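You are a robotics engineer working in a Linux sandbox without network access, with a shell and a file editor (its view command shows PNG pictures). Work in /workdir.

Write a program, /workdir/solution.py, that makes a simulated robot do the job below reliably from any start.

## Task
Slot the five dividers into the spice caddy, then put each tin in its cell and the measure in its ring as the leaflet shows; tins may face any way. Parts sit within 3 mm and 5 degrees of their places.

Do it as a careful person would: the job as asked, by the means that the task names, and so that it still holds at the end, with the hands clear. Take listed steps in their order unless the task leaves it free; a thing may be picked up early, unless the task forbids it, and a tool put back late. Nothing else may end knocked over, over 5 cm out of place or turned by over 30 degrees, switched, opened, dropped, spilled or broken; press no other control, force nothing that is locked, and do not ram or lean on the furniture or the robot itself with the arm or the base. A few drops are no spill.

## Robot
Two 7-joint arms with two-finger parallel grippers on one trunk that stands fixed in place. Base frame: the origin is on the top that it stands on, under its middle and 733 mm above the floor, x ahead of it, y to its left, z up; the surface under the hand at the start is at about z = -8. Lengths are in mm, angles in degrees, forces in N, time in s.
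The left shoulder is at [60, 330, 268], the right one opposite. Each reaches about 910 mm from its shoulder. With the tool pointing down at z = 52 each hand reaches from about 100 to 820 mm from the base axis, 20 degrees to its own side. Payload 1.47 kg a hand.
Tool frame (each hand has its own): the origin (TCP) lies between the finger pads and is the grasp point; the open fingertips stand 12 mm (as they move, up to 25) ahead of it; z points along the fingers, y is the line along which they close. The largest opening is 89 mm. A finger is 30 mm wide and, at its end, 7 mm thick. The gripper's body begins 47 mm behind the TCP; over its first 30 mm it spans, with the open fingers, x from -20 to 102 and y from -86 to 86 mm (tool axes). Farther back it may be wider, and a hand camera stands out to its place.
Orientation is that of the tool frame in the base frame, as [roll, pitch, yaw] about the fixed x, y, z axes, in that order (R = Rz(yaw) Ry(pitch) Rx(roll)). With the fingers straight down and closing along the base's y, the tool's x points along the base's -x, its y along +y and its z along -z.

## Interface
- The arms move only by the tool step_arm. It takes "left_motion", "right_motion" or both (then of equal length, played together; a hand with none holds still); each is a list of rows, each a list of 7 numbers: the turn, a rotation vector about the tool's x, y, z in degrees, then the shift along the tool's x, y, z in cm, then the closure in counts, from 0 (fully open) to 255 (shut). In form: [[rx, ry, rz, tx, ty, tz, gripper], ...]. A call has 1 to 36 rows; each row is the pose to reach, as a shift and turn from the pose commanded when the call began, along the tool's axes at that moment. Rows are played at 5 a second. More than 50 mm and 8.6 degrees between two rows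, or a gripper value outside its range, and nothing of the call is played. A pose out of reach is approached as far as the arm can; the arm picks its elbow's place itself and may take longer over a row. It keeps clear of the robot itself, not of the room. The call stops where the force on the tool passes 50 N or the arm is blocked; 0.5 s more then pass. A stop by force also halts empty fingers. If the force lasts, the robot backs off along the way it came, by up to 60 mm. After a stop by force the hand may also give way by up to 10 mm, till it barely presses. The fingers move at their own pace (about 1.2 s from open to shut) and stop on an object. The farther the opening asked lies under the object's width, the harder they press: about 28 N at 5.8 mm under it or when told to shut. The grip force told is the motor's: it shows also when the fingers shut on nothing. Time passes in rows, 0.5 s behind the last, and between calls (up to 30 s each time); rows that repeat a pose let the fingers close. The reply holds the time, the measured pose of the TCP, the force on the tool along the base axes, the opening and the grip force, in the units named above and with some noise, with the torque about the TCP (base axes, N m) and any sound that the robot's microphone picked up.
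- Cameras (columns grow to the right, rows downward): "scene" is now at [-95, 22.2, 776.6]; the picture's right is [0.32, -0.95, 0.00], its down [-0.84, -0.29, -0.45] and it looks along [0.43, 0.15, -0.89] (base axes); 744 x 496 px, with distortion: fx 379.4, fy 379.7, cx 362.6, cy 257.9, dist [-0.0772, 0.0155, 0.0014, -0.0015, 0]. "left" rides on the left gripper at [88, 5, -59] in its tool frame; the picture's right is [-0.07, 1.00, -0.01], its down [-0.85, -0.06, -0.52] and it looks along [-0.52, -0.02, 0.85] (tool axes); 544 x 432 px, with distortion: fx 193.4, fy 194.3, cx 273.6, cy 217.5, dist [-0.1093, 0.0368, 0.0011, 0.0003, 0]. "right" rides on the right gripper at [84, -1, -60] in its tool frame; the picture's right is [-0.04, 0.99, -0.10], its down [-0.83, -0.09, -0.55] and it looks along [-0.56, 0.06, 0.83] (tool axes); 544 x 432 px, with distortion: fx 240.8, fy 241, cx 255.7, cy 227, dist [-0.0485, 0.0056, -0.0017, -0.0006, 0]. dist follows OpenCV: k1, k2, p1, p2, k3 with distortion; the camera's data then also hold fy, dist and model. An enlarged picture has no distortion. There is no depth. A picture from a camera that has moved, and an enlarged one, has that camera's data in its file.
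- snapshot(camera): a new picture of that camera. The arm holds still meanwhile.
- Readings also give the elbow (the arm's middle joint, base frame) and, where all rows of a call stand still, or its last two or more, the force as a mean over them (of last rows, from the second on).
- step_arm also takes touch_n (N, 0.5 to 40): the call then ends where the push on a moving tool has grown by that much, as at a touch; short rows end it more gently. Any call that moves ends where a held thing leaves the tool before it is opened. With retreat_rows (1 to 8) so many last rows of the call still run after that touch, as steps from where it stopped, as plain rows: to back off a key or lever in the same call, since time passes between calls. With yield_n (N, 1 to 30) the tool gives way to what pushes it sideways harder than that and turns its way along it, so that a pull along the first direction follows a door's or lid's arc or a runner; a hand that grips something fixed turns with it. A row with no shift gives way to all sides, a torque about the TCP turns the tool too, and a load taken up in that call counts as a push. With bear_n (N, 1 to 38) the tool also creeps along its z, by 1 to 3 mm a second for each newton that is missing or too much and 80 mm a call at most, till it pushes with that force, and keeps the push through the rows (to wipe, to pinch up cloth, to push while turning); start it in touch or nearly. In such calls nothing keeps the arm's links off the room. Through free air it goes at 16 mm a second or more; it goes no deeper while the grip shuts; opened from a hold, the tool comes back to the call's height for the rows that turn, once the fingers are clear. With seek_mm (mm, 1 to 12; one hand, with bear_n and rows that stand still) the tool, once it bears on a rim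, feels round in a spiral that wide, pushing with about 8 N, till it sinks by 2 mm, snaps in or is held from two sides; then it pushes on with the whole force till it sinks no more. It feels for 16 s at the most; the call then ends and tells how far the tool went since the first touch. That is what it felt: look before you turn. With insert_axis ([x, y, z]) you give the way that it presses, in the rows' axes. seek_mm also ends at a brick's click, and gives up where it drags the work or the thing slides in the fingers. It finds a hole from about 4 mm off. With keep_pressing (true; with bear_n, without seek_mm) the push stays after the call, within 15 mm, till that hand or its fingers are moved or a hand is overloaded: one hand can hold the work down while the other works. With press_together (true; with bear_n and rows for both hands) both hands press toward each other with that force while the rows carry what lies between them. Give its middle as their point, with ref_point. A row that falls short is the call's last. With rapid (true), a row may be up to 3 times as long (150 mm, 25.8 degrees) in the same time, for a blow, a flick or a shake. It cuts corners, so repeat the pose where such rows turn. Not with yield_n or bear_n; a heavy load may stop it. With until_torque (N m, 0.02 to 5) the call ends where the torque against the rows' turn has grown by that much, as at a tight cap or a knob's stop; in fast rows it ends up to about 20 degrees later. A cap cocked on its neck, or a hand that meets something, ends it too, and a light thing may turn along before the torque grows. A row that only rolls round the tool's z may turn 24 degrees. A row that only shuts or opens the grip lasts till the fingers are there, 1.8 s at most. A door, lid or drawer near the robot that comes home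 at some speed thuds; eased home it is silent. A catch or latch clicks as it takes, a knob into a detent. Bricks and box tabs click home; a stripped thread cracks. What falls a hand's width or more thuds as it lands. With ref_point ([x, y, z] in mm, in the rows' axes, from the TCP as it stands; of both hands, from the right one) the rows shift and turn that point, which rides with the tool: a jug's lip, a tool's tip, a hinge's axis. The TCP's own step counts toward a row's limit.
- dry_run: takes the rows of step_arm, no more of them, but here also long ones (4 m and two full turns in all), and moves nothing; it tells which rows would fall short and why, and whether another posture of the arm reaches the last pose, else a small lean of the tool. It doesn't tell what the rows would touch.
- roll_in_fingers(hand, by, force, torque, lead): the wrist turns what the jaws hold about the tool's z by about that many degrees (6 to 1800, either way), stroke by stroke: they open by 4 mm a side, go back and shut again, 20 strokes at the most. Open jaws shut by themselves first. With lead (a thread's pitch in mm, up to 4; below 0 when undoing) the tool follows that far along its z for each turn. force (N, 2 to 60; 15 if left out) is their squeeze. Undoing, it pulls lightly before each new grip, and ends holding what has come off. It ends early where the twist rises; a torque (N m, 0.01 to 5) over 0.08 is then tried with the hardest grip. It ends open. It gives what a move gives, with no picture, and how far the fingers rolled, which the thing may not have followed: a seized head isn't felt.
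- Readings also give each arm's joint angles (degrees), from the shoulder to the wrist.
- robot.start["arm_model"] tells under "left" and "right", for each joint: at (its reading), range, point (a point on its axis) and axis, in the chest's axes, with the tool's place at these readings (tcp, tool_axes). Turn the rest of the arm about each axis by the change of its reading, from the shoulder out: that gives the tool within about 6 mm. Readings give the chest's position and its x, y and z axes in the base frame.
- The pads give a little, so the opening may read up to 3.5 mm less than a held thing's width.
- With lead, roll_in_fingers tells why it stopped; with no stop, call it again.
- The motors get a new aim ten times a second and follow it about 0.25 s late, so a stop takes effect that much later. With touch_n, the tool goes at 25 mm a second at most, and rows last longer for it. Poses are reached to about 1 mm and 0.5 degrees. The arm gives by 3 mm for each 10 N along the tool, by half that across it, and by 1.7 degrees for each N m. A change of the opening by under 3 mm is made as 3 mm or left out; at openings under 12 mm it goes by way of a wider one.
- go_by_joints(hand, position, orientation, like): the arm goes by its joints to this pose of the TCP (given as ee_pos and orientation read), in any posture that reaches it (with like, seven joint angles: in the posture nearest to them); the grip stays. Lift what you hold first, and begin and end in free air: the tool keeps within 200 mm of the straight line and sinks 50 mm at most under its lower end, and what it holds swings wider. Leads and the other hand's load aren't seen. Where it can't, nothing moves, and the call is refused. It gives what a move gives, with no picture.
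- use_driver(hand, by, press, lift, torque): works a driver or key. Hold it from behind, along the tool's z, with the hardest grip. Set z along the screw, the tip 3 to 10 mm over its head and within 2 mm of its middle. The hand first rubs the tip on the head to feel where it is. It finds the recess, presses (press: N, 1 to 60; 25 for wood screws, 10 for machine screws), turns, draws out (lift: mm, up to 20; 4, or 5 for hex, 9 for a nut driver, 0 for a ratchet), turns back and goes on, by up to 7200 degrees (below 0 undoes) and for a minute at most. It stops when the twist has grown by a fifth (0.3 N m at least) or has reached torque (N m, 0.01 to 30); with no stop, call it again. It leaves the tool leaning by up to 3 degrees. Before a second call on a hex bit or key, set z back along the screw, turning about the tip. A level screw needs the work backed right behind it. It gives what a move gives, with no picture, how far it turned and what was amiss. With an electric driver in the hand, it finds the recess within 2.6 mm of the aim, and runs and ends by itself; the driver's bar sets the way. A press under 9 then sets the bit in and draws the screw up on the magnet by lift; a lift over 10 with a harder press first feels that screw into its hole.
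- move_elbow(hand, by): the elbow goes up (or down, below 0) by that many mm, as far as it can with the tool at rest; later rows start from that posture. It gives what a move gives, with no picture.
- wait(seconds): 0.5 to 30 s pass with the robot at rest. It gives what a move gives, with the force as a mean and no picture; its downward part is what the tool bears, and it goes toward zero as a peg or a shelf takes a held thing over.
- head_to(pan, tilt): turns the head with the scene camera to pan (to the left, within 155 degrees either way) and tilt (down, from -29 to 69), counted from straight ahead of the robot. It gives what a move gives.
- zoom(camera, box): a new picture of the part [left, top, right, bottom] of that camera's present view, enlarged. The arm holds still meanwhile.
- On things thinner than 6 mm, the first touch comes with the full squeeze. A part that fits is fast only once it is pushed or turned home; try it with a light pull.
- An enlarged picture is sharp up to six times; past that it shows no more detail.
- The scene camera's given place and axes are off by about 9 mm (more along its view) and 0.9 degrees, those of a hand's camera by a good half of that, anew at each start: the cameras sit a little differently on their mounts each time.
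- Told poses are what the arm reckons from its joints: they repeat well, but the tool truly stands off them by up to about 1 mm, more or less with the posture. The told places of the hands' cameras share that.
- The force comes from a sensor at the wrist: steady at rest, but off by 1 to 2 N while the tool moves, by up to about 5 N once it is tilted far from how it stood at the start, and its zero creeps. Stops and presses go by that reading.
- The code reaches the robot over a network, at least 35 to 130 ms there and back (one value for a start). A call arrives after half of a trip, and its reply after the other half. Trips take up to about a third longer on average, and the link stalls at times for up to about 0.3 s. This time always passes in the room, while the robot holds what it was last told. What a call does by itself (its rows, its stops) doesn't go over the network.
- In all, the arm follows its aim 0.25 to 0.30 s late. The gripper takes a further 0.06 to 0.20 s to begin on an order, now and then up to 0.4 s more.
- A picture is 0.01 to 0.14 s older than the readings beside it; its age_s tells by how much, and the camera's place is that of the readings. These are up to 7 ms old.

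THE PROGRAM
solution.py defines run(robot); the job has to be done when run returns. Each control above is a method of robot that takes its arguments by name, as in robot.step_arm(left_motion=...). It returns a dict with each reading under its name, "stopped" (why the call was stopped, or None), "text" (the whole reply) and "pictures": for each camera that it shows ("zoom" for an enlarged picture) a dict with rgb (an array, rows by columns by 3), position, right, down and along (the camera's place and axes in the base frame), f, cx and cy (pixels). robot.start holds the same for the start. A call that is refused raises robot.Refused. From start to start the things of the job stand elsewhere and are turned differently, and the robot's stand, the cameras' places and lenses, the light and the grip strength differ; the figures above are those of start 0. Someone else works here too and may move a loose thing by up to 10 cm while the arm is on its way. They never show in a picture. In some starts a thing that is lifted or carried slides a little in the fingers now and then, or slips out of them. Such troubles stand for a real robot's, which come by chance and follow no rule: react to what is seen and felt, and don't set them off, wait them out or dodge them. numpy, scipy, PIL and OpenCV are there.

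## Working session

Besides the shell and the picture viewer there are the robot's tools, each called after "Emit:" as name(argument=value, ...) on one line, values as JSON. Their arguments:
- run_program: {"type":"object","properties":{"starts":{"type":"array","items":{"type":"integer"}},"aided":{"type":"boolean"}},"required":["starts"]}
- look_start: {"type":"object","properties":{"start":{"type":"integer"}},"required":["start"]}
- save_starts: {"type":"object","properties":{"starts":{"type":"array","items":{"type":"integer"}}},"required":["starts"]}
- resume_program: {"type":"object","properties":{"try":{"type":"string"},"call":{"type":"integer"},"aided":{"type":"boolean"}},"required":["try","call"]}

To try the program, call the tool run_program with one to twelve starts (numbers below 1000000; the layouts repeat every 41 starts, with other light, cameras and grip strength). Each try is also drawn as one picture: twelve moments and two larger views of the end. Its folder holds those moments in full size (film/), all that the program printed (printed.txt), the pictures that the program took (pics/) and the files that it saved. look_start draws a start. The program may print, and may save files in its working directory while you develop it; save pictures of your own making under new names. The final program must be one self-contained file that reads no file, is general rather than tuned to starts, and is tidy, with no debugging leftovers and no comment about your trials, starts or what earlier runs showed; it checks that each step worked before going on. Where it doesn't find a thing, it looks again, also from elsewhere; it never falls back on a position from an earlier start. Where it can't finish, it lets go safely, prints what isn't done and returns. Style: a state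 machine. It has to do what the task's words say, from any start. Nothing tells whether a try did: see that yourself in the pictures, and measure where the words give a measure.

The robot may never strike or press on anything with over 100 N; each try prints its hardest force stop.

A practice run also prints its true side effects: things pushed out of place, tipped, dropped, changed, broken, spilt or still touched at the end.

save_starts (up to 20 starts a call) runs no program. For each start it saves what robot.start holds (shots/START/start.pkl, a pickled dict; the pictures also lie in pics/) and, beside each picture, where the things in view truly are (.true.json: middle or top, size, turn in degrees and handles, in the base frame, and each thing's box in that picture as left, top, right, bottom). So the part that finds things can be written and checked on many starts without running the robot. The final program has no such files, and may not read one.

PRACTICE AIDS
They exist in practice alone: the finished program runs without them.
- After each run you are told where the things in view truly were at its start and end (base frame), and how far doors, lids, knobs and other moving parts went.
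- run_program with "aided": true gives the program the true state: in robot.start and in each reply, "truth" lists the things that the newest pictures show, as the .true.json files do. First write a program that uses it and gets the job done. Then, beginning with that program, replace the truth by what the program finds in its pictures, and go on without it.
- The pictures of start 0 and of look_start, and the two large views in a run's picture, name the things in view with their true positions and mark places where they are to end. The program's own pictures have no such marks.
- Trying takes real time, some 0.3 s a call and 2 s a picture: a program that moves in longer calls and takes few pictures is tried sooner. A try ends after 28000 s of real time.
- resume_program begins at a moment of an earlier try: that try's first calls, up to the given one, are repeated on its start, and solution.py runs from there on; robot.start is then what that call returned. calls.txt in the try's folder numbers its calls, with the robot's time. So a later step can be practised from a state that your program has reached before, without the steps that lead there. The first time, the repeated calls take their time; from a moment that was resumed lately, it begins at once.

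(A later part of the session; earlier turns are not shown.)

```bash
cd /workdir && cat src/30_arm.py src/40_finding.py
```

```text
# ---------------------------------------------------------------- arms

WIDEST = 88.8
TWIST_LIMIT, SWING_LIMIT = 132.0, 119.0
TOUCH, PUSH = 3.0, 8.0
SLIDE = 9.0


def tip_lead(opening):
    """How far the fingertips stand ahead of the TCP."""
    return np.sqrt(55.0 ** 2 - (opening / 2 - 9.5) ** 2) - 30.0


def hand_boxes(opening):
    """The hand as boxes (low corner, high corner) in the tool frame; the camera comes last."""
    tip, inner = tip_lead(opening), opening / 2
    finger = [((-15, inner, tip - 38), (15, inner + 7, tip)),
              ((-13, inner, tip - 40), (13, inner + 13, tip - 8)),
              ((-14, inner, tip - 52), (14, inner + 24, tip - 39)),
              ((-12, min(inner + 4, 28), -85), (12, 48 + 0.86 * inner, tip - 52))]
    mirrored = [((a[0], -b[1], a[2]), (b[0], -a[1], b[2])) for a, b in finger]
    body = [((-24, -50, -70), (24, 50, -44)), ((-50, -52, -150), (34, 52, -66)),
            ((-45, -45, -260), (45, 45, -150)), ((30, -22, -115), (106, 22, -50))]
    return np.array(finger + mirrored + body, float)


def loaded_boxes(opening, load):
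    if load is None:
        return hand_boxes(opening)
    points = load.surface()
    pieces = np.array_split(points[np.argsort(points[:, 0])], 3)
    return np.r_[hand_boxes(opening), [(piece.min(0), piece.max(0)) for piece in pieces]]


def box_corners(box, margin=0.0):
    return np.array(list(itertools.product(*zip(box[0] - margin, box[1] + margin))))


def clearance(poses, boxes, points):
    """For each pose, the least distance between the points and boxes that ride with the tool."""
    middle, half = boxes.mean(1), (boxes[:, 1] - boxes[:, 0]) / 2
    low, high = boxes[:, 0].min(0) - 40, boxes[:, 1].max(0) + 40
    least = np.full(len(poses), 40.0)
    for i, (pose, axes) in enumerate(zip(poses, axes_of(poses))):
        local = (points - pose[:3]) @ axes
        local = local[np.all((local > low) & (local < high), 1)]
        if len(local):
            out = np.abs(local[:, None] - middle) - half
            least[i] = min(40.0, np.min(norm(np.maximum(out, 0)) + np.minimum(out.max(-1), 0)))
    return least


def lowest(poses, boxes):
    corners = np.concatenate([box_corners(box) for box in boxes])
    return np.asarray(poses)[..., 2] + (axes_of(poses)[..., 2, :] @ corners.T).min(-1)


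def subdivide(start, path, shift, turn):
    """The poses along a path, no farther apart than the given shift and turn."""
    poses = []
    for goal in path:
        change = goal - start
        count = int(max(1, np.ceil(norm(change[:3]) / shift), np.ceil(np.abs(change[3:]).sum() / turn)))
        poses += [start + change * k / count for k in range(1, count + 1)]
        start = goal
    return np.array(poses)


class Kinematics:
    """Postures of one arm with its elbow up."""

    def __init__(self, start, side):
        model = start["arm_model"][side]
        chest, turn = np.array(start["chest position"]), np.array(start["chest axes"])
        self.at = np.array(model["at"])
        self.points = np.array(model["point"]) @ turn + chest
        self.axes = unit(np.array(model["axis"]) @ turn)
        self.tcp = np.array(model["tcp"]) @ turn + chest
        self.tool = Rotation.from_matrix((np.array(model["tool_axes"]) @ turn).T).as_matrix()
        self.limits = np.array(model["range"]).T + [[2], [-2]]
        self.limits[0, [1, 3]] = -52, 28
        self.shoulder = self.points[0]

    def forward(self, joints):
        """Joint places, joint axes, TCPs and tool axes for many sets of joint angles."""
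        turn, shift = np.tile(np.eye(3), (len(joints), 1, 1)), np.zeros((len(joints), 3))
        places, axes = [], []
        for point, axis, angles in zip(self.points, self.axes, np.radians(joints - self.at).T):
            places.append(turn @ point + shift)
            axes.append(turn @ axis)
            turn = turn @ Rotation.from_rotvec(angles[:, None] * axis).as_matrix()
            shift = places[-1] - turn @ point
        return np.stack(places, 1), np.stack(axes, 1), turn @ self.tcp + shift, turn @ self.tool

    def poses(self, joints):
        return pose_from(*self.forward(joints)[2:])

    def solve(self, poses):
        """Joint angles for many poses, and which of the poses they reach."""
        poses = np.asarray(poses)
        goal, sense = axes_of(poses), np.sign(self.axes[0, 2])
        outward = bearing(poses[:, :3] - self.shoulder)
        twist = wrap(poses[:, 3] - outward)
        joints = np.zeros((len(poses), 7)) + [0, 15, 0, 110, 0, 55, 0]
        joints[:, 0], joints[:, 6] = sense * outward, -sense * twist
        freedom = np.array([1, 1, 0.05, 1, 1, 1, 1])
        for _ in range(30):
            places, axes, tcp, tool = self.forward(joints)
            miss = np.c_[poses[:, :3] - tcp, 200 * Rotation.from_matrix(goal @ tool.transpose(0, 2, 1)).as_rotvec()]
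            if np.abs(miss).max() < 0.05:
                break
            rates = np.concatenate([np.cross(axes, tcp[:, None] - places), 200 * axes], 2) * freedom[:, None]
            damping = (10 + 40 * norm(miss))[:, None, None] * np.eye(7)
            step = np.linalg.solve(rates @ rates.transpose(0, 2, 1) + damping, rates @ miss[..., None])
            step = np.degrees(step[..., 0]) * freedom
            joints = np.clip(joints + step / np.maximum(1, np.abs(step).max(1) / 15)[:, None], *self.limits)
        return joints, (norm(miss) < 1.0) & (np.abs(joints[:, 6]) < 165)

    def spare(self, joints):
        """By how much each posture stays within the range in which the arm works well."""
        return np.c_[joints - self.limits[0], self.limits[1] - joints,
                     [SWING_LIMIT, TWIST_LIMIT] - np.abs(joints[:, [0, 6]])].min(1)

    def balls(self, joints):
        """Middles and radii of balls that enclose the arm from its elbow to its wrist."""
        places, axes, _, _ = self.forward(joints)
        elbow, wrist = places[:, 3], places[:, 5]
        back = axes[:, 4] * np.sign(np.sum(axes[:, 4] * (elbow - wrist), 1))[:, None]
        middles = [elbow, places[:, 6]] + [wrist + back * k for k in (0, 60, 120, 180, 240, 300)]
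        return np.stack(middles, 1), np.array([90.0, 50, 70, 70, 60, 55, 55, 60])


class Arm:
    """One arm with its gripper and camera. It keeps track of the pose last commanded."""
    zero = np.zeros((2, 3))

    def __init__(self, robot, side):
        self.robot, self.side = robot, side
        self.kinematics = Kinematics(robot.start, side)
        self.read(robot.start)
        self.aim = self.pose.copy()
        self.closure = 0.0
        self.mount, self.tint, self.drift = np.zeros(6), np.ones(3), np.zeros(3)
        self.unreached = np.zeros((0, 6))
        self.lens = View(robot.start["pictures"][side])
        self.lens_place = (self.lens.place - self.pose[:3]) @ axes_of(self.pose)
        self.lens_axes = axes_of(self.pose).T @ self.lens.axes
        self.load = None

    def read(self, reply):
        def reading(name):
            return np.array(reply[f"{self.side}_{name}"], float)

        axes = Rotation.from_euler("xyz", reading("orientation"), degrees=True).as_matrix()
        self.pose = self.unwound(pose_from(reading("ee_pos"), axes))
        self.force, self.moment = reading("wrist_force") - self.zero[0], reading("moment") - self.zero[1]
        self.opening, self.joints = float(reading("grip_width")), reading("joint angles")
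        self.stopped = reply.get("stopped")

    def outward(self, point):
        return bearing(np.asarray(point)[..., :3] - self.kinematics.shoulder)

    def twist(self, pose):
        return wrap(np.asarray(pose)[..., 3] - self.outward(pose))

    def unwound(self, pose):
        """The same pose, with its yaw counted so that the wrist never turns through its stop."""
        pose = np.array(pose, float)
        pose[..., 3] = self.outward(pose) + self.twist(pose)
        return pose

    def rows(self, poses):
        start = axes_of(self.aim)
        turns = Rotation.from_matrix(start.T @ axes_of(poses)).as_rotvec(degrees=True)
        return np.c_[turns, (poses[:, :3] - self.aim[:3]) @ start / 10, np.full(len(poses), self.closure)].tolist()

    def follow(self, path, pace=40.0, **options):
        """Moves along the path at pace mm a row. Returns whether it came to its end unstopped."""
        poses = subdivide(self.aim, self.unwound(path), pace, 7.5)
        poses = np.r_[poses, poses[-1:]]
        for part in np.array_split(poses, (len(poses) + 21) // 22):
            self.read(self.robot.step_arm(**{f"{self.side}_motion": self.rows(part)}, **options))
            if self.stopped:
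                log("  stopped", self.side, self.stopped[:150], self.pose, self.force)  #dbg
                line = subdivide(self.aim, np.r_[[self.aim], part], 0.1, 0.1)
                self.aim = self.pose + np.clip(min(line - self.pose, key=norm), -0.7, 0.7)
                break
            self.aim = part[-1]
        if norm(self.pose - self.aim) > 8:
            log("  FELL SHORT", self.side, self.aim, self.pose, self.joints)  #dbg
            self.aim = self.pose.copy()
            return False
        return not self.stopped

    def move(self, *path, pace=40.0):
        if not self.follow(path, pace):
            raise Trouble(f"the {self.side} arm did not get where it was sent")

    def feel_down(self, height, doubt, push=TOUCH):
        """Lowers the TCP gently to about that height. Returns where it touched, or None."""
        for z, pace in ((height + doubt, 3.0), (height - doubt, 1.5)):
            if z < self.aim[2] and not self.follow([at_height(self.aim, z)], pace, touch_n=push):
                return self.pose[2]
        return None

    def tare(self):
        """Takes the present force and moment as those of a hand that touches nothing."""
        self.zero = Arm.zero
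        self.rest()
        self.zero = self.force, self.moment
        self.force, self.moment = Arm.zero

    def caught(self):
        """Whether something holds the load up."""
        return bool(self.stopped) or self.force[2] > 1.5 or norm(self.moment[:2]) > 0.22

    def jiggle(self, goal, radius):
        """Goes to a pose close by, in two level loops."""
        start = self.aim
        loops = [shifted(start + share * (self.unwound(goal) - start), radius * heading(720 * share))
                 for share in np.arange(0, 1, 1 / 12)]
        self.follow(loops + [goal], 1.5 + radius / 3, touch_n=PUSH)

    def give_way(self):
        """Yields to what pushes the load sideways or twists it."""
        if norm(self.force[:2]) > 1.5 or abs(self.moment[2]) > 0.15:
            self.move(self.aim + np.r_[0.4 * np.clip(self.force[:2], -4, 4), 0, np.clip(2 * self.moment[2], -1, 1), 0, 0])

    def work_down(self, height, doubt=2.0, slip=SLIDE):
        """Lowers the load till it stands firm. Returns whether the TCP is then at about that height.

        Where it catches higher up than the doubt allows, it is jiggled. If it then still stands
        firm, it may have slid down in the fingers, by slip at the most.
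        """
        radius = 0.0
        for _ in range(24):
            log("   work", radius, not self.stopped, self.pose[2] - height, (self.force @ axes_of(self.pose)).round(1), self.moment @ axes_of(self.pose))  #dbg
            above, step = self.pose[2] - height, 3 if radius else 8
            if (self.stopped or self.force[2] > PUSH) and above < (slip if radius else doubt):
                return True
            radius = radius + 1.8 if self.caught() and above > doubt else 0.0
            if above < -SLIDE or radius > 6:
                return 0 < above < slip
            self.give_way()
            if radius:
                self.jiggle(shifted(self.aim, (-1 if self.force[2] > 1.5 else -2.5) * UP), radius)
            else:
                self.follow([shifted(self.aim, -step * UP)], 1.5, touch_n=PUSH)
        return False

    def ease_down(self, height):
        """Lowers the load in short steps till it stands. Returns whether the TCP is then at about that height."""
        while not self.caught() and self.aim[2] > height - SLIDE:
            self.follow([shifted(self.aim, -1.5 * UP)])
            log("   ease", self.pose[2] - height, (self.force @ axes_of(self.pose)).round(1))  #dbg
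        return self.caught() and self.pose[2] < height + SLIDE

    def swing(self, pose, joints):
        """Goes to the pose by the joints. Returns False if the robot finds no way."""
        angles = Rotation.from_matrix(axes_of(pose)).as_euler("xyz", degrees=True)
        try:
            self.read(self.robot.go_by_joints(hand=self.side, position=pose[:3].tolist(),
                                              orientation=angles.tolist(), like=joints.tolist()))
        except self.robot.Refused:
            return False
        self.aim = self.unwound(pose)
        if self.stopped or norm(self.pose - self.aim) > 5:
            log("  swing stopped", self.stopped, self.pose, self.aim)  #dbg
            self.aim = self.pose.copy()
            raise Trouble(f"the {self.side} arm was stopped on its way")
        if np.abs(self.joints - joints).max() > 10: log("  POSTURE", self.joints, joints)  #dbg
        return True

    def sweep(self, pose, joints):
        """Swings with all joints in step. The robot keeps to that way only if it bulges little, so it goes by halves."""
        halfway = (self.joints + joints) / 2
        middle = self.kinematics.poses(halfway[None])[0]
        bulge = middle[:3] - (self.pose[:3] + pose[:3]) / 2
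        if norm(bulge) < 140 and bulge[2] > -35 or norm(self.pose[:3] - pose[:3]) < 100:
            return self.swing(pose, joints)
        return self.sweep(middle, halfway) and self.sweep(pose, joints)

    def bar(self, pose):
        self.unreached = np.r_[self.unreached, [self.unwound(pose)]]

    def barred(self, poses):
        """Which of the poses lie close to one to which there was no way."""
        return np.any(norm(self.unwound(poses)[:, None] - self.unreached) < 20, 1)

    def boxes(self):
        return loaded_boxes(self.opening, self.load)

    def carried(self):
        """The load, which is kept in the tool's frame, as it hangs in the room."""
        axes = axes_of(self.pose)
        return self.load.put(self.pose[:3] + axes @ self.load.place, axes @ self.load.axes)

    def note_load(self, part):
        axes = axes_of(self.pose)
        self.load = part.put((part.place - self.pose[:3]) @ axes, axes.T @ part.axes)

    def has(self, hold):
        """Whether the shut fingers stand as far apart as they should with that hold."""
        return max(hold.span - 4.5, 1.0) < self.opening < hold.span + 2

    def grip(self, opening):
        closure = float(np.clip((WIDEST - opening) / WIDEST * 255, 0, 255))
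        if closure != self.closure:
            self.closure = closure
            self.read(self.robot.step_arm(**{f"{self.side}_motion": self.rows(np.array([self.aim] * 2))}))

    def let_go(self):
        """Opens the fingers round the load, once they no longer press it down."""
        if self.force[2] > TOUCH:
            self.move(shifted(self.aim, 0.25 * min(self.force[2], 12) * UP))
        self.grip(self.load.opening)
        self.load = None

    def rest(self):
        self.read(self.robot.wait(seconds=0.5))

    def camera_at(self, pose):
        """The view, without a new picture, that the hand's camera has at a pose."""
        view = copy.copy(self.lens)
        view.told_place = pose[:3] + axes_of(pose) @ self.lens_place
        view.told_axes = axes_of(pose) @ self.lens_axes
        view.remount(self.mount)
        return view

    def previews(self, poses):
        """Such views for many poses, with the fingers and their load masked."""
        free = self.without_hand(self.camera_at(self.pose)).without([self.carried()] if self.load else []).free
        for pose in poses:
            view = self.camera_at(pose)
            view.free = free
            yield view

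    def camera_pose(self, place, yaw, tilt):
        """The pose that puts the hand's camera at a place."""
        pose = make_pose(place, yaw, tilt)
        return shifted(pose, -axes_of(pose) @ self.lens_place)

    def look(self, points=None):
        """A picture, enlarged round the points where they fill only a part of it."""
        picture = None
        if points is not None:
            size = np.array(self.lens.rgb.shape[1::-1], float)
            pixels = np.clip(self.camera_at(self.pose).project(np.reshape(points, (-1, 3))), 0, size)
            low, high = pixels.min(0), pixels.max(0)
            share = max(np.max((high - low) / size), 1 / 6)
            if share < 0.85:
                low = np.clip((low + high - share * size) / 2, 0, size * (1 - share))
                box = np.floor(np.r_[low, low + share * size]).tolist()
                picture = self.robot.zoom(camera=self.side, box=box)["pictures"]["zoom"]
        if picture is None:
            picture = self.robot.snapshot(camera=self.side)["pictures"][self.side]
        return self.without_hand(View(picture, self.mount, self.tint))

    def without_hand(self, view):
        view, margin = view.without([]), 2.0 if self.mount.any() else 6.0
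        for box in hand_boxes(self.opening)[:-2]:
            view.hide(self.pose[:3] + np.maximum(box_corners(box, margin), [-99, -99, -85]) @ axes_of(self.pose).T)
        return view


# ---------------------------------------------------------------- finding things

def blend(views, points, measure):
    """The mean over the views of measure(colours) at a grid of points, and how many views saw each."""
    total, count = 0.0, 0.0
    for view in views:
        colours, seen = view.sample(points)
        seen = cv2.erode(seen.astype(np.float32), np.ones((5, 5), np.uint8))
        total, count = total + measure(colours).T * seen.T, count + seen.T
    return (total / np.maximum(count, 1)).T, count.T


def texture(colours):
    """The fine detail, evened out in strength, and its square."""
    light = lightness(colours)
    detail = blur(light, 1.0) - blur(light, 4.0)
    detail /= np.sqrt(blur(detail * detail, 5.0) + 1e-3)
    return np.dstack([detail, detail * detail])


def find_table(views, middle):
    """The height at which the views agree best on what lies below."""
    def agreement(z):
        mean, count = blend(views, Patch(at_height(middle, z), (450, 750), 6).points, texture)
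        return np.sum(count * mean[..., 0] ** 2 - mean[..., 1])

    return max(np.arange(-300.0, 100.0, 6), key=agreement)


def woodiness(colours):
    """Lightness, counted only where the colour is warm."""
    red, blue = colours[..., 0], colours[..., 2]
    return colours[..., :2].mean(-1) / 100 * np.clip((red - blue) / (red + blue + 10) / 0.2, 0, 1)


def line_mean(image, yaw, length):
    """The mean of the image along a line of that length, in pixels, through each pixel."""
    half = int(length / 2) + 2
    rows, columns = np.mgrid[-half:half + 1, -half:half + 1]
    x, y, _ = heading(yaw)
    kernel = np.maximum(1 - np.abs(columns * y - rows * x), 0) * (np.abs(columns * x + rows * y) <= length / 2)
    return cv2.filter2D(image, -1, kernel / kernel.sum(), borderType=cv2.BORDER_CONSTANT)


def find_caddy(views, middle, half, scale=None):
    """The wooden rim at the middle's height that stands out best on all four sides.

    While its scale is unknown, the caddy is still empty and is known by its wooden floor too.
    """
    patch = Patch(middle, half, 4)
    wood = blend(views, patch.points, woodiness)[0]
    rim, floor, gap = wood, 1.0, 10
    if scale is None:
        rim, gap, scale = cv2.dilate(wood, np.ones((4, 4))), 20, 1.0
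        floor = np.minimum(ndimage.minimum_filter(wood, 25) / 0.6, 1)
    best = (-np.inf, None)
    for yaw in np.arange(0.0, 180.0, 3):
        sides = []
        for turn, reach, length in zip(range(0, 360, 90), [Caddy.HALF_X, Caddy.HALF_Y] * 2, [180, 235] * 2):
            outward = heading(yaw + turn)[:2] / patch.step
            outside = slide(wood, *(gap * outward))
            fall = np.tanh(8 * (rim - outside) / (rim + outside + 0.3))
            sides.append(slide(line_mean(fall, yaw + turn + 90, length / patch.step), *((reach * scale - 4) * outward)))
        _, score, _, pixel = cv2.minMaxLoc((np.min(sides, 0) + np.mean(sides, 0)) * floor)
        if score > best[0]:
            best = score, Caddy(patch.at(*pixel), turn_by(UP * yaw), scale)
    return best[1]


def with_ring_placed(caddy, views):
    """The caddy, or the caddy turned half round, whichever has a ring where it belongs."""
    def ring_contrast(candidate):
        circles = candidate.world(Caddy.RING + np.array([17.5, 24.5])[:, None, None] * spokes(40))
        circles = circles[:, candidate.local(circles[1])[:, 0] > Caddy.HALF_X + 12]
        total = 0.0
        for view in views:
            colours, seen = view.sample(circles)
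            total += np.sum(np.tanh(-5 * np.diff(warm_lightness(colours), axis=0)) * seen.all(0))
        log("ring", total)  #dbg
        return total

    return max(caddy, caddy.put(caddy.place, caddy.axes @ turn_by(UP * 180)), key=ring_contrast)


def paleness(colours):
    return np.sqrt(colours.min(-1))


def find_leaflet(views, caddy, table):
    """The pale sheet with the two dark pictures in its lowest row that faces the caddy."""
    pattern = np.zeros((24, 48), np.float32)
    pattern[:22, 3:45] = 1
    pattern[14:21, 20:28] = pattern[15:21, 33:41] = 0
    pattern = blur(pattern, 1.0)

    def match(yaw, distance):
        leaflet = Leaflet(at_height(caddy.place, table) + distance * heading(yaw + 90), turn_by(UP * yaw), 1.0)
        patch, facing = leaflet.sheet((0, 95), (520, 120), 10), [v for v in views if leaflet.faces(v)]
        if not facing:
            return -1.0, yaw, distance, None
        image = blend(facing, patch.points, paleness)[0][:24]
        _, score, _, (column, _) = cv2.minMaxLoc(cv2.matchTemplate(image, pattern, cv2.TM_CCOEFF_NORMED))
        return score, yaw, distance, leaflet.put(patch.at(column + 23.5, 21.5), leaflet.axes)

    best = max(match(yaw, distance) for yaw in range(0, 360, 10) for distance in range(110, 400, 20))
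    best = max(match(best[1] + a, best[2] + b) for a in range(-8, 9, 2) for b in range(-20, 21, 5))
    log("leaflet", best[:3])  #dbg
    return best[3] if best[0] > 0.5 else None


def edge_directions(colours):
    """The directions of colour steps, with their angles doubled so that opposite ones add up."""
    tones = blur(log_colour(colours), 0.7)
    steps = np.gradient(tones, axis=1) + 1j * np.gradient(tones, axis=0)
    field = np.sum(steps * steps, -1) / (np.sum(np.abs(steps) ** 2, -1) + 0.004)
    return np.dstack([field.real, field.imag])


def circle_scores(views, patch):
    """How well a circle with a radius of eleven grid steps fits round each point of the patch."""
    rows, columns = np.mgrid[-13:14, -13:14]
    band = np.maximum(1 - np.abs(np.hypot(rows, columns) - 11), 0)
    kernel = band / band.sum() * np.exp(2j * np.arctan2(rows, columns))
    field = blend(views, patch.points, edge_directions)[0]
    return cv2.filter2D(field[..., 0], -1, kernel.real) + cv2.filter2D(field[..., 1], -1, kernel.imag)


def standing_guesses(kind, views, ground, half, scale):
    """Cylinders under the level circles that their tops would show, the clearest first."""
    found = []
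    for rise in (3, 13, 30):
        patch = Patch(ground + (kind.HEIGHT * scale + rise) * UP, half, kind.WIDTH * scale / 22)
        scores = circle_scores(views, patch) - rise / 500
        found += [(score, patch.at(column, row)) for score, column, row in peaks(scores, 8, 0.38)]
    return [[kind(place, np.eye(3), scale)] for _, place in sorted(found, key=lambda item: -item[0])]


def lying_guesses(kind, views, ground, half, scale):
    """For each blot in the colour of a cylinder's wall, the ways in which one might lie there."""
    patch = Patch(ground + (0.8 * kind.WIDTH + 2) * UP, half, 2)
    wall = blend(views, patch.points, kind.wall_tone)[0]
    middles = [patch.at(column, row) - 0.3 * kind.WIDTH * UP
               for _, column, row in peaks(blur(wall, 4) - blur(wall, 14), 8, 0.12)]
    turns = [lying_toward(yaw) for yaw in range(0, 360, 20)]
    return [[kind(middle + axes[:, 2] * kind.WALL_DEPTH * scale, axes, scale) for axes in turns] for middle in middles]


def divider_guesses(family, views, ground, half, scale):
    """Dividers on edge under the wooden ridges in sight, the clearest first."""
    patch = Patch(ground + (family.HEIGHT * scale + 3) * UP, half, 2)
    wood = blend(views, patch.points, woodiness)[0]
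    yaws, kinds = np.arange(0.0, 180.0, 1.5), (LongDivider, ShortDivider)
    best, choice = np.zeros(wood.shape, np.float32), np.zeros((*wood.shape, 2), int)
    for i, yaw in enumerate(yaws):
        beside = np.maximum(*(slide(wood, *(s * 5.5 * heading(yaw + 90)[:2])) for s in (1, -1)))
        ridge = np.clip(5 * (wood - beside) / (wood + beside + 0.6), -0.2, 1) + np.minimum(wood, 2) / 5 - 0.6
        for j, kind in enumerate(kinds):
            score = line_mean(ridge, yaw, kind.HALF * scale) * kind.HALF / 100
            choice[score > best] = i, j
            best = np.maximum(best, score)
    return [[kinds[choice[row, column, 1]](patch.at(column, row), turn_by(UP * yaws[choice[row, column, 0]]), scale)]
            for _, column, row in peaks(best, 5, 0.25)]


def wooden_strips(view, patch, width, length):
    """Plain wooden strips between two edges, as (score, middle, yaw)."""
    field = blend([view], patch.points, edge_directions)[0]
    plain = np.minimum(blend([view], patch.points, woodiness)[0], 1) - norm(field)
    best, yaws = np.zeros(plain.shape, np.float32), np.zeros(plain.shape)
    for yaw in np.arange(0.0, 180.0, 1.5):
        side = heading(yaw + 90)[:2] * width / 2 / patch.step
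        edge = field @ np.float32(heading(2 * yaw + 180)[:2])
        strip = np.minimum(slide(edge, *side), slide(edge, *-side))
        strip += np.min([slide(plain, *(k * side)) for k in (-0.4, 0, 0.4)], 0)
        score = line_mean(strip / 2, yaw, length / patch.step)
        yaws[score > best] = yaw
        best = np.maximum(best, score)
    return [(score, patch.at(column, row), yaws[row, column]) for score, column, row in peaks(best, 8, 0.45)[:10]]


def flat_guesses(kind, views, ground, half, scale):
    """For each wooden strip in one of the pictures, the ways in which a divider might lie flat there."""
    def lying(a, b):
        along = unit(b - a)
        top = unit(np.cross(along, UP))
        return kind((a + b + top * kind.HEIGHT * scale - kind.WIDTH * UP) / 2, np.c_[along, np.cross(top, along), top], scale)

    found, patch = [], Patch(ground + 25 * UP, half, 2)
    for view in views:
        shares = (ground[2] + np.arange(7.0, 70, 10) - view.place[2]) / (patch.middle - view.place)[2]
        for score, middle, yaw in wooden_strips(view, patch, kind.HEIGHT * scale + 1, 2 * kind.HALF * scale):
            ends = [view.place + np.outer(shares, middle + s * kind.HALF * scale * heading(yaw) - view.place)
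                    for s in (1, -1)]
            found.append((score, [lying(a, b) for a, b in itertools.product(*ends)]))
    return [ways for _, ways in sorted(found, key=lambda item: -item[0])[:12]]


def likeliest(ways, views):
    """The three ways for a part to lie that the pictures bear out best at a glance."""
    return sorted(ways, key=lambda way: -sum(way.edges_in(view, 3)[1].found.sum() for view in views))[:3]


def read_plan(view, leaflet):
    """The colours of the lids in the leaflet's picture from above, in the order of the caddy's cells.

    Returns None unless each of them is seen.
    """
    patch = leaflet.sheet((125, 50), (85, 65), 0.68)
    scores = cv2.dilate(circle_scores([view], patch), np.ones((3, 3)))
    flip = np.array([1, -1])

    def grid(size):
        each = [slide(scores, *(cell[:2] * flip * size)) for cell in Caddy.CELLS]
        _, score, _, middle = cv2.minMaxLoc((np.mean(each, 0) + np.min(each, 0)) / 2)
        return score, size, middle

    score, size, middle = max(map(grid, np.arange(0.44, 0.56, 0.005)))
    log("plan", score, size, middle)  #dbg
    if score < 0.62:
        return None

    def colour(spot):
        disc = middle + (spot + np.r_[6 * spokes(8), 12 * spokes(16)])[:, :2] * flip * size
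        return np.median(view.sample(patch.at(*disc.T))[0], 0)

    colours, seen = view.sample(patch.points)
    paper = np.percentile(colours[seen], 85, 0)
    sense = min((1, -1), key=lambda s: colour(s * Caddy.RING).sum())
    return np.array([colour(sense * cell) for cell in Caddy.CELLS]) * 255 / paper


def match_colours(seen, printed):
    """Pairs seen colours with printed ones. Returns the pairs of indices."""
    def traits(colours):
        tones = log_colour(np.array(colours))
        hues = tones - tones.mean(1, keepdims=True)
        return np.c_[hues / np.sqrt(norm(hues)[:, None] + 0.15), 0.6 * tones.max(1)]

    return list(zip(*linear_sum_assignment(norm(traits(seen)[:, None] - traits(printed)) ** 2)))
```

```bash
cd /workdir && cat src/50_room.py src/60_planning.py
```

```text
# ---------------------------------------------------------------- moving about the room

CARRY_HEIGHT = 85.0
SURVEY_HEIGHT = 380.0
AMPLE, SNUG, TIGHT = 22.0, 6.0, 1.0


def column(foot, radius, height):
    return (at_height(foot, 0) + radius * spokes(36) + np.arange(0, height, 12)[:, None, None] * UP).reshape(-1, 3)


def capsule(a, b, radius, count=4):
    return (np.linspace(a, b, count)[:, None] + radius * unit(box_surface((-3, -3, -3), (3, 3, 3), 1))).reshape(-1, 3)


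def hand_surface(boxes):
    return np.concatenate([box_surface(low, high, 15) for low, high in boxes])


class Room:
    """What stands where, and how an arm gets about in it. One arm works while the other is parked."""

    def __init__(self, robot):
        self.arms = [Arm(robot, side) for side in ("left", "right")]
        self.working = None
        self.caddy = self.leaflet = None
        self.parts, self.seats, self.footings, self.failed_grips = [], [], [], []
        feet = [at_height(arm.kinematics.shoulder, 0) for arm in self.arms]
        self.stand = [column(foot, 64, 340) for foot in feet]
        if "head pan, tilt" in robot.start:
            self.stand += [column([-20, 0, 0], 60, 30), column([-20, 0, 0], 40, 600)]
        self.opposite = {arm: np.zeros((0, 3)) for arm in self.arms}

    def other(self, arm):
        return self.arms[1 - self.arms.index(arm)]

    def stay(self, arm):
        """Leaves an arm where it is, as a thing that the other one has to keep clear of."""
        places, axes, _, _ = arm.kinematics.forward(arm.joints[None])
        shoulder, elbow, hinge = places[0, 1], places[0, 3], axes[0, 1]
        middles, radii = arm.kinematics.balls(arm.joints[None])
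        self.opposite[self.other(arm)] = np.concatenate(
            [capsule(shoulder - 40 * hinge, shoulder + 60 * hinge, 85), capsule(shoulder, elbow, 65),
             arm.pose[:3] + hand_surface(arm.boxes()) @ axes_of(arm.pose).T]
            + [capsule(middle, middle, radius, 1) for middle, radius in zip(middles[0], radii)])
        self.working = None

    @property
    def table(self):
        return self.caddy.place[2] - Caddy.HEIGHT * self.caddy.scale

    def tall_things(self):
        """Points on the robot's stand, on the leaflet, and on a fence along the back of the work top."""
        if self.leaflet is None:
            return np.concatenate(self.stand)
        fence = self.leaflet.world(box_surface((-900, 160, 110), (900, 180, 190), 20))
        return np.concatenate(self.stand + [self.leaflet.surface(), fence])

    def move_caddy(self, caddy):
        """Notes a new place for the caddy and for the loose parts in it."""
        for part in self.parts:
            if self.caddy.covers(part.middle):
                part.place = caddy.world(self.caddy.local(part.place))
                part.axes = caddy.axes @ self.caddy.axes.T @ part.axes
        self.caddy = caddy

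    def seated(self, kind=Part):
        return [seat.part(self.caddy) for seat in self.seats if seat.filled and issubclass(seat.kind, kind)]

    def low_things(self, near):
        """Points on the caddy and on the parts round a place."""
        parts = [part for part in self.parts + self.seated() if apart(part.place, near) < 300]
        return np.concatenate([thing.surface() for thing in [self.caddy] + parts])

    def locate(self, part, views):
        """Fits a part where it is thought to be. One that stands in a cell shows only above the rim."""
        part, sunk = copy.copy(part), isinstance(part, Cylinder) and not part.lies and self.caddy.covers(part.middle)
        part.hidden_below = self.caddy.place[2] + 6 if sunk else -np.inf
        return part.located(views) if views else (part, 0.0)

    def confirm(self, part, views):
        """Whether the pictures show a loose part about where it was. A good fit is noted as its place."""
        seen, share = self.locate(part, views)
        there = share > 0.55 and apart(seen.middle, part.middle) < 5
        if there and share > 0.75:
            part.place, part.axes = seen.place, seen.axes
        return there

    def without(self, parts):
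        """The room as it would be with these loose parts taken away."""
        other = copy.copy(self)
        other.parts = [part for part in self.parts if part not in parts]
        return other

    def loose(self, kind):
        return [part for part in self.parts if isinstance(part, kind)]

    def empty_seats(self, kind=Part):
        return [seat for seat in self.seats if not seat.filled and issubclass(seat.kind, kind)]

    def lacks(self, kind):
        return len(self.loose(kind)) < len(self.empty_seats(kind))

    def parts_for(self, seat):
        if seat.colour is None:
            return self.loose(seat.kind)
        tins, seats = [tin for tin in self.loose(Tin) if tin.colour is not None], self.empty_seats(Tin)
        pairs = match_colours([tin.colour for tin in tins], [other.colour for other in seats]) if tins else []
        return [tins[i] for i, j in pairs if seats[j] is seat]

    def unidentified(self):
        return [tin for tin in self.loose(Tin) if tin.colour is None]

    def footing(self, part):
        """A list with the level spot outside the caddy on which a cylinder stands or lies, if it does."""
        spot = at_height(part.middle, part.surface()[:, 2].min())
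        level = isinstance(part, Cylinder) and abs(wrap(part.lean, 90)) < 4 and spot[2] < self.table + 10
        return [spot] if level and not self.caddy.covers(spot, 45) else []

    def free_places(self, part, yaws=(None,)):
        """Where the part could be stood, or laid toward these yaws, for a while. A tin's own seat isn't offered."""
        feet = [] if isinstance(part, Divider) else self.footing(part) + self.footings
        goals = [Spot(type(part), foot, yaw) for foot in feet for yaw in yaws]
        if None in yaws:
            goals += [seat for seat in self.empty_seats(type(part))
                      if seat.colour is None or part not in self.parts_for(seat)]
        room = self.without([part] if part.lies else [])
        return [goal for goal in goals if not room.in_the_way(goal.part(self.caddy))]

    def in_the_way(self, placed):
        """The loose parts that take up some of a placed part's room."""
        tree = cKDTree(placed.surface())
        return [part for part in self.parts if tree.query(part.surface())[0].min() < 4]

    def leeway(self, arm, joints, boxes):
        """For each posture, how far the arm stays from the tall things."""
        points = np.r_[self.tall_things(), self.opposite[arm]]
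        middles, radii = arm.kinematics.balls(joints)
        gaps = cKDTree(points).query(middles)[0]
        if self.caddy:
            gaps = np.minimum(gaps, middles[..., 2] - self.table - 50)
        return np.minimum(clearance(arm.kinematics.poses(joints), boxes, points), (gaps - radii).min(1))

    def headroom(self, poses, boxes):
        """How far each pose stays above the height at which things are carried."""
        floor = self.table + CARRY_HEIGHT if self.leaflet else SURVEY_HEIGHT - 80
        return lowest(poses, boxes) - floor

    def routes(self, arm, goal):
        """Lists of poses that lead to the goal, from the plainest to the most roundabout."""
        start, goal = arm.aim, arm.unwound(goal)
        yield [goal]
        for rise in (15, 50, 110, 190):
            up, over = (at_height(end, max(start[2], goal[2]) + rise) for end in (start, goal))
            middle = (up + over) / 2
            yield from ([*stops, goal] for stops in ([middle], [up], [over], [up, over], [up, middle, over]))
        chance = np.random.default_rng(0)
        for spread, count in itertools.product(np.linspace(10, 200, 150), (1, 2, 3)):
            stray = chance.normal(size=(count, 6)) * [1, 1, 1, 0.3, 0.2, 0] * spread
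            yield [*(np.linspace(start, goal, count + 2)[1:-1] + at_height(stray, np.abs(stray[:, 2]))), goal]

    def travel(self, arm, goal):
        if not self.get_to(arm, goal):
            raise Trouble(f"the {arm.side} arm has no clear way to where it is needed")

    def get_to(self, arm, goal):
        """Takes the arm to a pose above the work, by the first route that is clear. Returns whether there was one."""
        if self.working not in (None, arm):
            self.park(self.working)
        self.working = arm
        if norm(arm.unwound(goal) - arm.aim) < 0.5:
            return True
        boxes = arm.boxes()
        ends = np.r_[[arm.joints], arm.kinematics.solve([goal])[0]]
        tightest = self.leeway(arm, ends, boxes).min() - 2
        dip = min(self.headroom(arm.kinematics.poses(ends), boxes).min(), 0) - 6
        for gap, route in itertools.product((18, 8), self.routes(arm, goal)):
            if arm.barred(route).any():
                continue
            postures, reached = arm.kinematics.solve(route)
            swept = subdivide(arm.joints, postures, 2, 10)
            if (reached.all() and self.headroom(arm.kinematics.poses(swept), boxes).min() > dip
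                    and self.leeway(arm, swept, boxes).min() > min(gap, tightest)):
                if len(route) > 1: log("  route", gap, np.array(route).round().tolist())  #dbg
                for pose, joints in zip(route, postures):
                    if not arm.sweep(pose, joints):
                        arm.bar(pose)
                        return self.get_to(arm, goal)
                return True
        log("  NO ROUTE", arm.aim, goal)  #dbg
        arm.bar(goal)
        return False

    def parking_pose(self, arm):
        shoulder = arm.kinematics.shoulder
        yaw = np.sign(shoulder[1]) * 45
        return make_pose(at_height(shoulder + 380 * heading(yaw), SURVEY_HEIGHT), yaw, 10)

    def park(self, arm):
        self.working = arm
        if not any(self.get_to(arm, shifted(self.parking_pose(arm), rise * UP)) for rise in (0, 25, -25, 50)):
            raise Trouble(f"the {arm.side} arm can't be parked")
        self.stay(arm)

    def usable(self, arm, poses, boxes, gap=AMPLE):
        """Which of the poses the arm can take with that much leeway, and with some play in its joints."""
        joints, good = arm.kinematics.solve(poses)
        good &= (arm.kinematics.spare(joints) > min(gap, SNUG) * 2 / 3) & ~arm.barred(poses)
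        if good.any():
            good[good] = self.leeway(arm, joints[good], boxes) > gap
        return good

    def clear(self, arm, poses, boxes, gap=AMPLE):
        """Which of the poses are usable and lie above the work."""
        return self.usable(arm, poses, boxes, gap) & (self.headroom(poses, boxes) > 0)

    def travel_to_any(self, arm, poses, gap=AMPLE):
        """Goes to the first of the poses that is clear. Returns whether there was one."""
        poses = np.asarray(poses).reshape(-1, 6)
        clear = self.clear(arm, poses, arm.boxes(), gap) if len(poses) else []
        return any(self.get_to(arm, pose) for pose in poses[clear][:8])

    def watch(self, arm, place, points, concern=1.0):
        """A picture of the points from about that place, or None if the camera can't be got there.

        concern tells how much it matters that none of them is hidden.
        """
        inward = -heading(arm.outward(place))
        ways = np.array(list(itertools.product((0, 90, -90), (0, 90), range(-120, 121, 30), (5, 25, 45))))
        poses = np.array([arm.camera_pose(place + back * inward + rise * UP, arm.outward(place) + twist, tilt)
                          for back, rise, twist, tilt in ways])
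        hidden = np.array([1 - view.sample(points)[1].mean() for view in arm.previews(poses)])
        turns = np.abs(arm.unwound(poses) - arm.aim)[:, 3:].sum(1)
        costs = concern * hidden + np.abs(ways) @ [1 / 300, 1 / 300, 1 / 1000, 0] + turns / 1000
        return self.look(arm, points) if self.travel_to_any(arm, poses[np.argsort(costs)]) else None

    def overlook(self, arm, point, yaw, height):
        """Takes the arm's camera over a point of the caddy, with about that yaw, so that it sees enough of the rim."""
        inner = np.array([Caddy.HALF_X - 35, Caddy.HALF_Y - 35, 0])
        place = self.caddy.world(np.clip(self.caddy.local(point), -inner, inner)) + height * UP
        inward, hiding = -heading(arm.outward(place)), self.seated(Cylinder)
        ways = np.array(list(itertools.product((0, 40, -40, 90, -90, 150, 220), (0, 50, 110, 180),
                                               (0, 30, -30, 70, -70, 120, -120), (0, -15, 15, 30))))
        poses = np.array([arm.camera_pose(place + back * inward + rise * UP, yaw + turn, 20 + tilt)
                          for back, rise, turn, tilt in ways])
        clear, costs = self.clear(arm, poses, arm.boxes()), np.abs(ways) @ [1, 1, 1, 1.5]
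        best = [i for i in np.argsort(costs) if clear[i]][:60]
        costs[best] -= [15 * min(16, *self.caddy.sides_in_sight(view.without(hiding)))
                        for view in arm.previews(poses[best])]
        if not self.travel_to_any(arm, poses[best][np.argsort(costs[best])]):
            raise Trouble(f"the {arm.side} hand can't get a view of the caddy")

    def look(self, arm, points=None):
        """A picture in which whatever the robot's stand covers is masked."""
        arm.rest()
        view = arm.look(points)
        for post in self.stand[:2]:
            for rings in np.array_split(post, 7):
                if np.min((rings - view.place) @ view.axes[:, 2]) > 20:
                    view.hide(rings - (rings - rings.mean(0)) * [0.25, 0.25, -0.4])
        return view

    def nearest_arm(self, point):
        return min(self.arms, key=lambda arm: apart(arm.kinematics.shoulder, point))


# ---------------------------------------------------------------- planning

Transfer = namedtuple("Transfer", "cost arm part hold pick goal place final")
DETOUR = 10.0
RECEIVING, STAND_OFF = 36.0, 60.0


def hover(room, poses, boxes, least=20.0):
    """The poses drawn up, square to the closing line, till the boxes are at carrying height."""
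    closing = axes_of(poses)[..., 1]
    way = UP - closing * closing[..., 2:]
    raised = np.array(poses)
    raised[..., :3] += way / way[..., 2:] * np.maximum(3 - room.headroom(poses, boxes), least)[..., None]
    return raised


def best_grip(room, arm, part, hold, obstacles, gap=SNUG):
    """The cost and the pose of the best way for the arm to have that hold on the part where it is.

    Plans ask for a wider gap than is needed to carry them out, as things never stand quite where they were seen.
    """
    poses = arm.unwound(part.tool_poses(hold, part.SPINS))
    hand, loaded = hand_boxes(hold.opening), loaded_boxes(hold.opening, hold)
    poses = poses[(np.abs(poses[:, 5]) < part.MOST_ROLL - gap) & (axes_of(poses)[:, 2, 2] < -gap / 30)
                  & (lowest(poses, hand) > min(room.table + gap, part.middle[2] - 8))]
    if len(poses):
        poses = poses[room.usable(arm, poses, hand, gap)]
    if len(poses):
        poses = poses[room.usable(arm, hover(room, poses, loaded), loaded, gap)]
    if not len(poses):
        return np.inf, None
    gaps, joints = clearance(poses, hand, obstacles), arm.kinematics.solve(poses)[0]
    costs = (20 * np.exp(-gaps / 2) + 20 * np.exp(-room.leeway(arm, joints, hand) / 10) + np.abs(poses[:, 5]) / 8
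             + (arm.twist(poses) / 110) ** 2 + (np.maximum(np.abs(joints[:, 0]) - 85, 0) / 8) ** 2)
    for failed in room.failed_grips:
        costs += 15 * np.exp(-(apart(poses, failed) + norm(wrap(poses - failed, 180)[:, 3:])) / 50)
    costs[gaps < gap / 3 - 3] = np.inf
    return costs.min(), poses[np.argmin(costs)] if costs.min() < np.inf else None


def cheapest(transfers):
    return min(filter(None, transfers), key=lambda transfer: transfer.cost, default=None)


def plan_transfer(room, part, goals, arms, final=True):
    """The best way for one of the arms to take the part to one of the goals in one grip, or None.

    goals maps seats or spots to what each costs.
    """
    best, least = None, np.inf
    ends = {goal: goal.part(room.caddy) for goal in goals}
    obstacles = {end: room.without([part]).low_things(end.place) for end in (part, *ends.values())}
    ways = [(cost + (arm is not room.working), arm, hold) for arm in arms for cost, hold in part.holds()]
    for cost, arm, hold in sorted(ways, key=lambda way: way[0]):
        if cost + min(goals.values(), default=np.inf) + 1 >= least:
            break
        pick_cost, pick = best_grip(room, arm, part, hold, obstacles[part])
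        for goal, end in ends.items():
            total = cost + pick_cost + goals[goal]
            if total < least:
                place_cost, place = best_grip(room, arm, end, hold, obstacles[end])
                if total + place_cost < least:
                    least = total + place_cost
                    best = Transfer(least, arm, part, hold, pick, goal, place, final)
    return best


def plan_stopover(room, part, seat=None, away_from=None):
    """A transfer that stands the part in a free place; if a seat is given, in one from which it can go on to it."""
    goals = {}
    for goal in room.free_places(part):
        placed = goal.part(room.caddy)
        if away_from and apart(placed.place, away_from.place) < 150:
            continue
        onward = seat and plan_transfer(room.without([part]), placed, {seat: 0}, room.arms)
        if onward or not seat:
            goals[goal] = DETOUR + (onward.cost if seat else 0) + (7 - goal.step if goal in room.seats else 0)
    return plan_transfer(room, part, goals, room.arms, final=False)


def meeting(room, giver, hold, next_hold):
    """Poses for both hands, in free air, at which each has its hold on the same part; or None."""
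    taker, best = room.other(giver), (np.inf, None)
    ways = np.array(list(itertools.product((400, 500, 600), [0], room.table + np.array([210, 320]),
                                           range(-120, 121, 30), (0, 25, -25), (0, 20, -20, 45, -45, 70, -70))))
    for beside in hold.tool_poses(next_hold, hold.SPINS):
        if clearance([beside], hand_boxes(RECEIVING), hand_surface(hand_boxes(hold.opening + 10)))[0] < 15:
            continue
        partners = pose_from(ways[:, :3] + axes_of(ways) @ beside[:3], axes_of(ways) @ axes_of(beside))
        pairs = np.stack([giver.unwound(ways), taker.unwound(partners)], 1)[np.abs(partners[:, 5]) < 80]
        for (i, arm, held), back in itertools.product(((0, giver, hold), (1, taker, next_hold)), (0, STAND_OFF)):
            pairs = pairs[room.clear(arm, drawn_back(pairs[:, i], back), loaded_boxes(RECEIVING, held))]
            if not len(pairs):
                break
        for pair in pairs:
            joints = [arm.kinematics.solve([pose])[0] for arm, pose in zip((giver, taker), pair)]
            (middles, radii), (others, _) = giver.kinematics.balls(joints[0]), taker.kinematics.balls(joints[1])
            gap = np.min(norm(middles[0, :, None] - others[0]) - radii[:, None] - radii)
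            cost = np.abs(np.array(joints)[:, 0, [4, 6]]).max() + pair[0, 2] / 5 - min(gap, 120)
            if gap > 40 and cost < best[0]:
                best = cost, pair
    return best[1]


def passed_on(room, part, giver, grips, onwards):
    """The best transfer by which the giver, with one of the grips, holds a part out for one of the onward transfers."""
    options = sorted(itertools.product(grips, filter(None, onwards)), key=lambda pair: pair[0][0] + pair[1].cost)
    for (cost, hold, pick), onward in options[:300]:
        poses = meeting(room, giver, hold, onward.hold)
        if poses is not None:
            return Transfer(cost + onward.cost, giver, part, hold, pick, onward._replace(pick=poses[1]), poses[0], False)
    return None


def plan_handover(room, part, givers):
    """A transfer that lifts a flat divider by its edges and passes it on; the other hand may have to pass it back."""
    def grips(arm, placed, holds):
        obstacles = room.without([part]).low_things(placed.place)
        found = [(cost, hold, *best_grip(room, arm, placed, hold, obstacles)) for cost, hold in holds]
        return [(cost + extra, hold, pose) for cost, hold, extra, pose in found if pose is not None]

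    def seatings(arm):
        return [Transfer(cost, arm, part, hold, None, seat, place, True) for seat in room.empty_seats(type(part))
                for cost, hold, place in grips(arm, seat.part(room.caddy), part.holds())]

    def by_way_of(giver, taker):
        relays = [(cost + DETOUR, hold, None) for cost, hold in part.holds() if abs(hold.place[0]) > 40]
        onwards = seatings(taker) or [passed_on(room, part, taker, relays, seatings(giver))]
        return passed_on(room, part, giver, grips(giver, part, part.edge_holds()), onwards)

    return cheapest(by_way_of(giver, room.other(giver)) for giver in givers)


def plan_righting(room, part):
    """A transfer that stands a lying part up, or that first lays it down where this is easier."""
    if isinstance(part, Divider):
        return plan_handover(room, part, room.arms) if part.lies else plan_stopover(room, part)
    direct, goals = plan_stopover(room, part), {}
    if direct and direct.cost < 2.8 * DETOUR:
        return direct
    for goal in room.free_places(part, range(0, 360, 45)):
        onward = len(goals) < 12 and plan_stopover(room.without([part]), goal.part(room.caddy))
        if onward:
            goals[goal] = onward.cost + DETOUR / 2
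    return cheapest([direct, plan_transfer(room, part, goals, room.arms, final=False)])


def plan_clearing(room, part):
    """A transfer of a neighbour that keeps the hand from the part."""
    unhindered = plan_righting(room.without(room.parts), part)
    if unhindered is None:
        return None
    return cheapest(plan_stopover(room, other, away_from=part) for other in room.without([part]).parts
                    if clearance([unhindered.pick], hand_boxes(unhindered.hold.opening), other.surface())[0] < 2)


def plan_for(room, seat):
    """The next transfer toward filling the seat, or None."""
    parts, intruders = room.parts_for(seat), room.in_the_way(seat.part(room.caddy))
    for intruder in intruders:
        if intruder not in parts:
            return plan_stopover(room, intruder)
    direct = cheapest(plan_transfer(room, part, {seat: 0}, room.arms) for part in intruders or parts)
    if direct and direct.cost < 1.5 * DETOUR:
        return direct
    return cheapest([direct] + [plan_stopover(room, part, seat) for part in intruders or parts])


def plans(room):
    """Transfers toward the leaflet's next step, the likeliest first; None for those that can't be made.

    Tins that lie on their side are stood up first, so that their lids can be told apart.
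    """
    kind, step = room.empty_seats()[0].kind, room.empty_seats()[0].step
    source = np.mean([part.middle for part in room.loose(kind)] or [room.caddy.place], 0)
    shoulder = room.nearest_arm(source).kinematics.shoulder
    seats = sorted((seat for seat in room.empty_seats() if seat.step == step),
                   key=lambda seat: -apart(seat.part(room.caddy).place, shoulder))
    for part in room.loose(kind):
        if part.lies or part in room.unidentified():
            righting = plan_righting(room, part)
            if righting is None or righting.cost > 3.5 * DETOUR:
                yield plan_clearing(room, part)
            yield righting
    yield from (plan_for(room, seat) for seat in seats)
    yield from (plan_clearing(room, part) for seat in seats for part in room.parts_for(seat))
```

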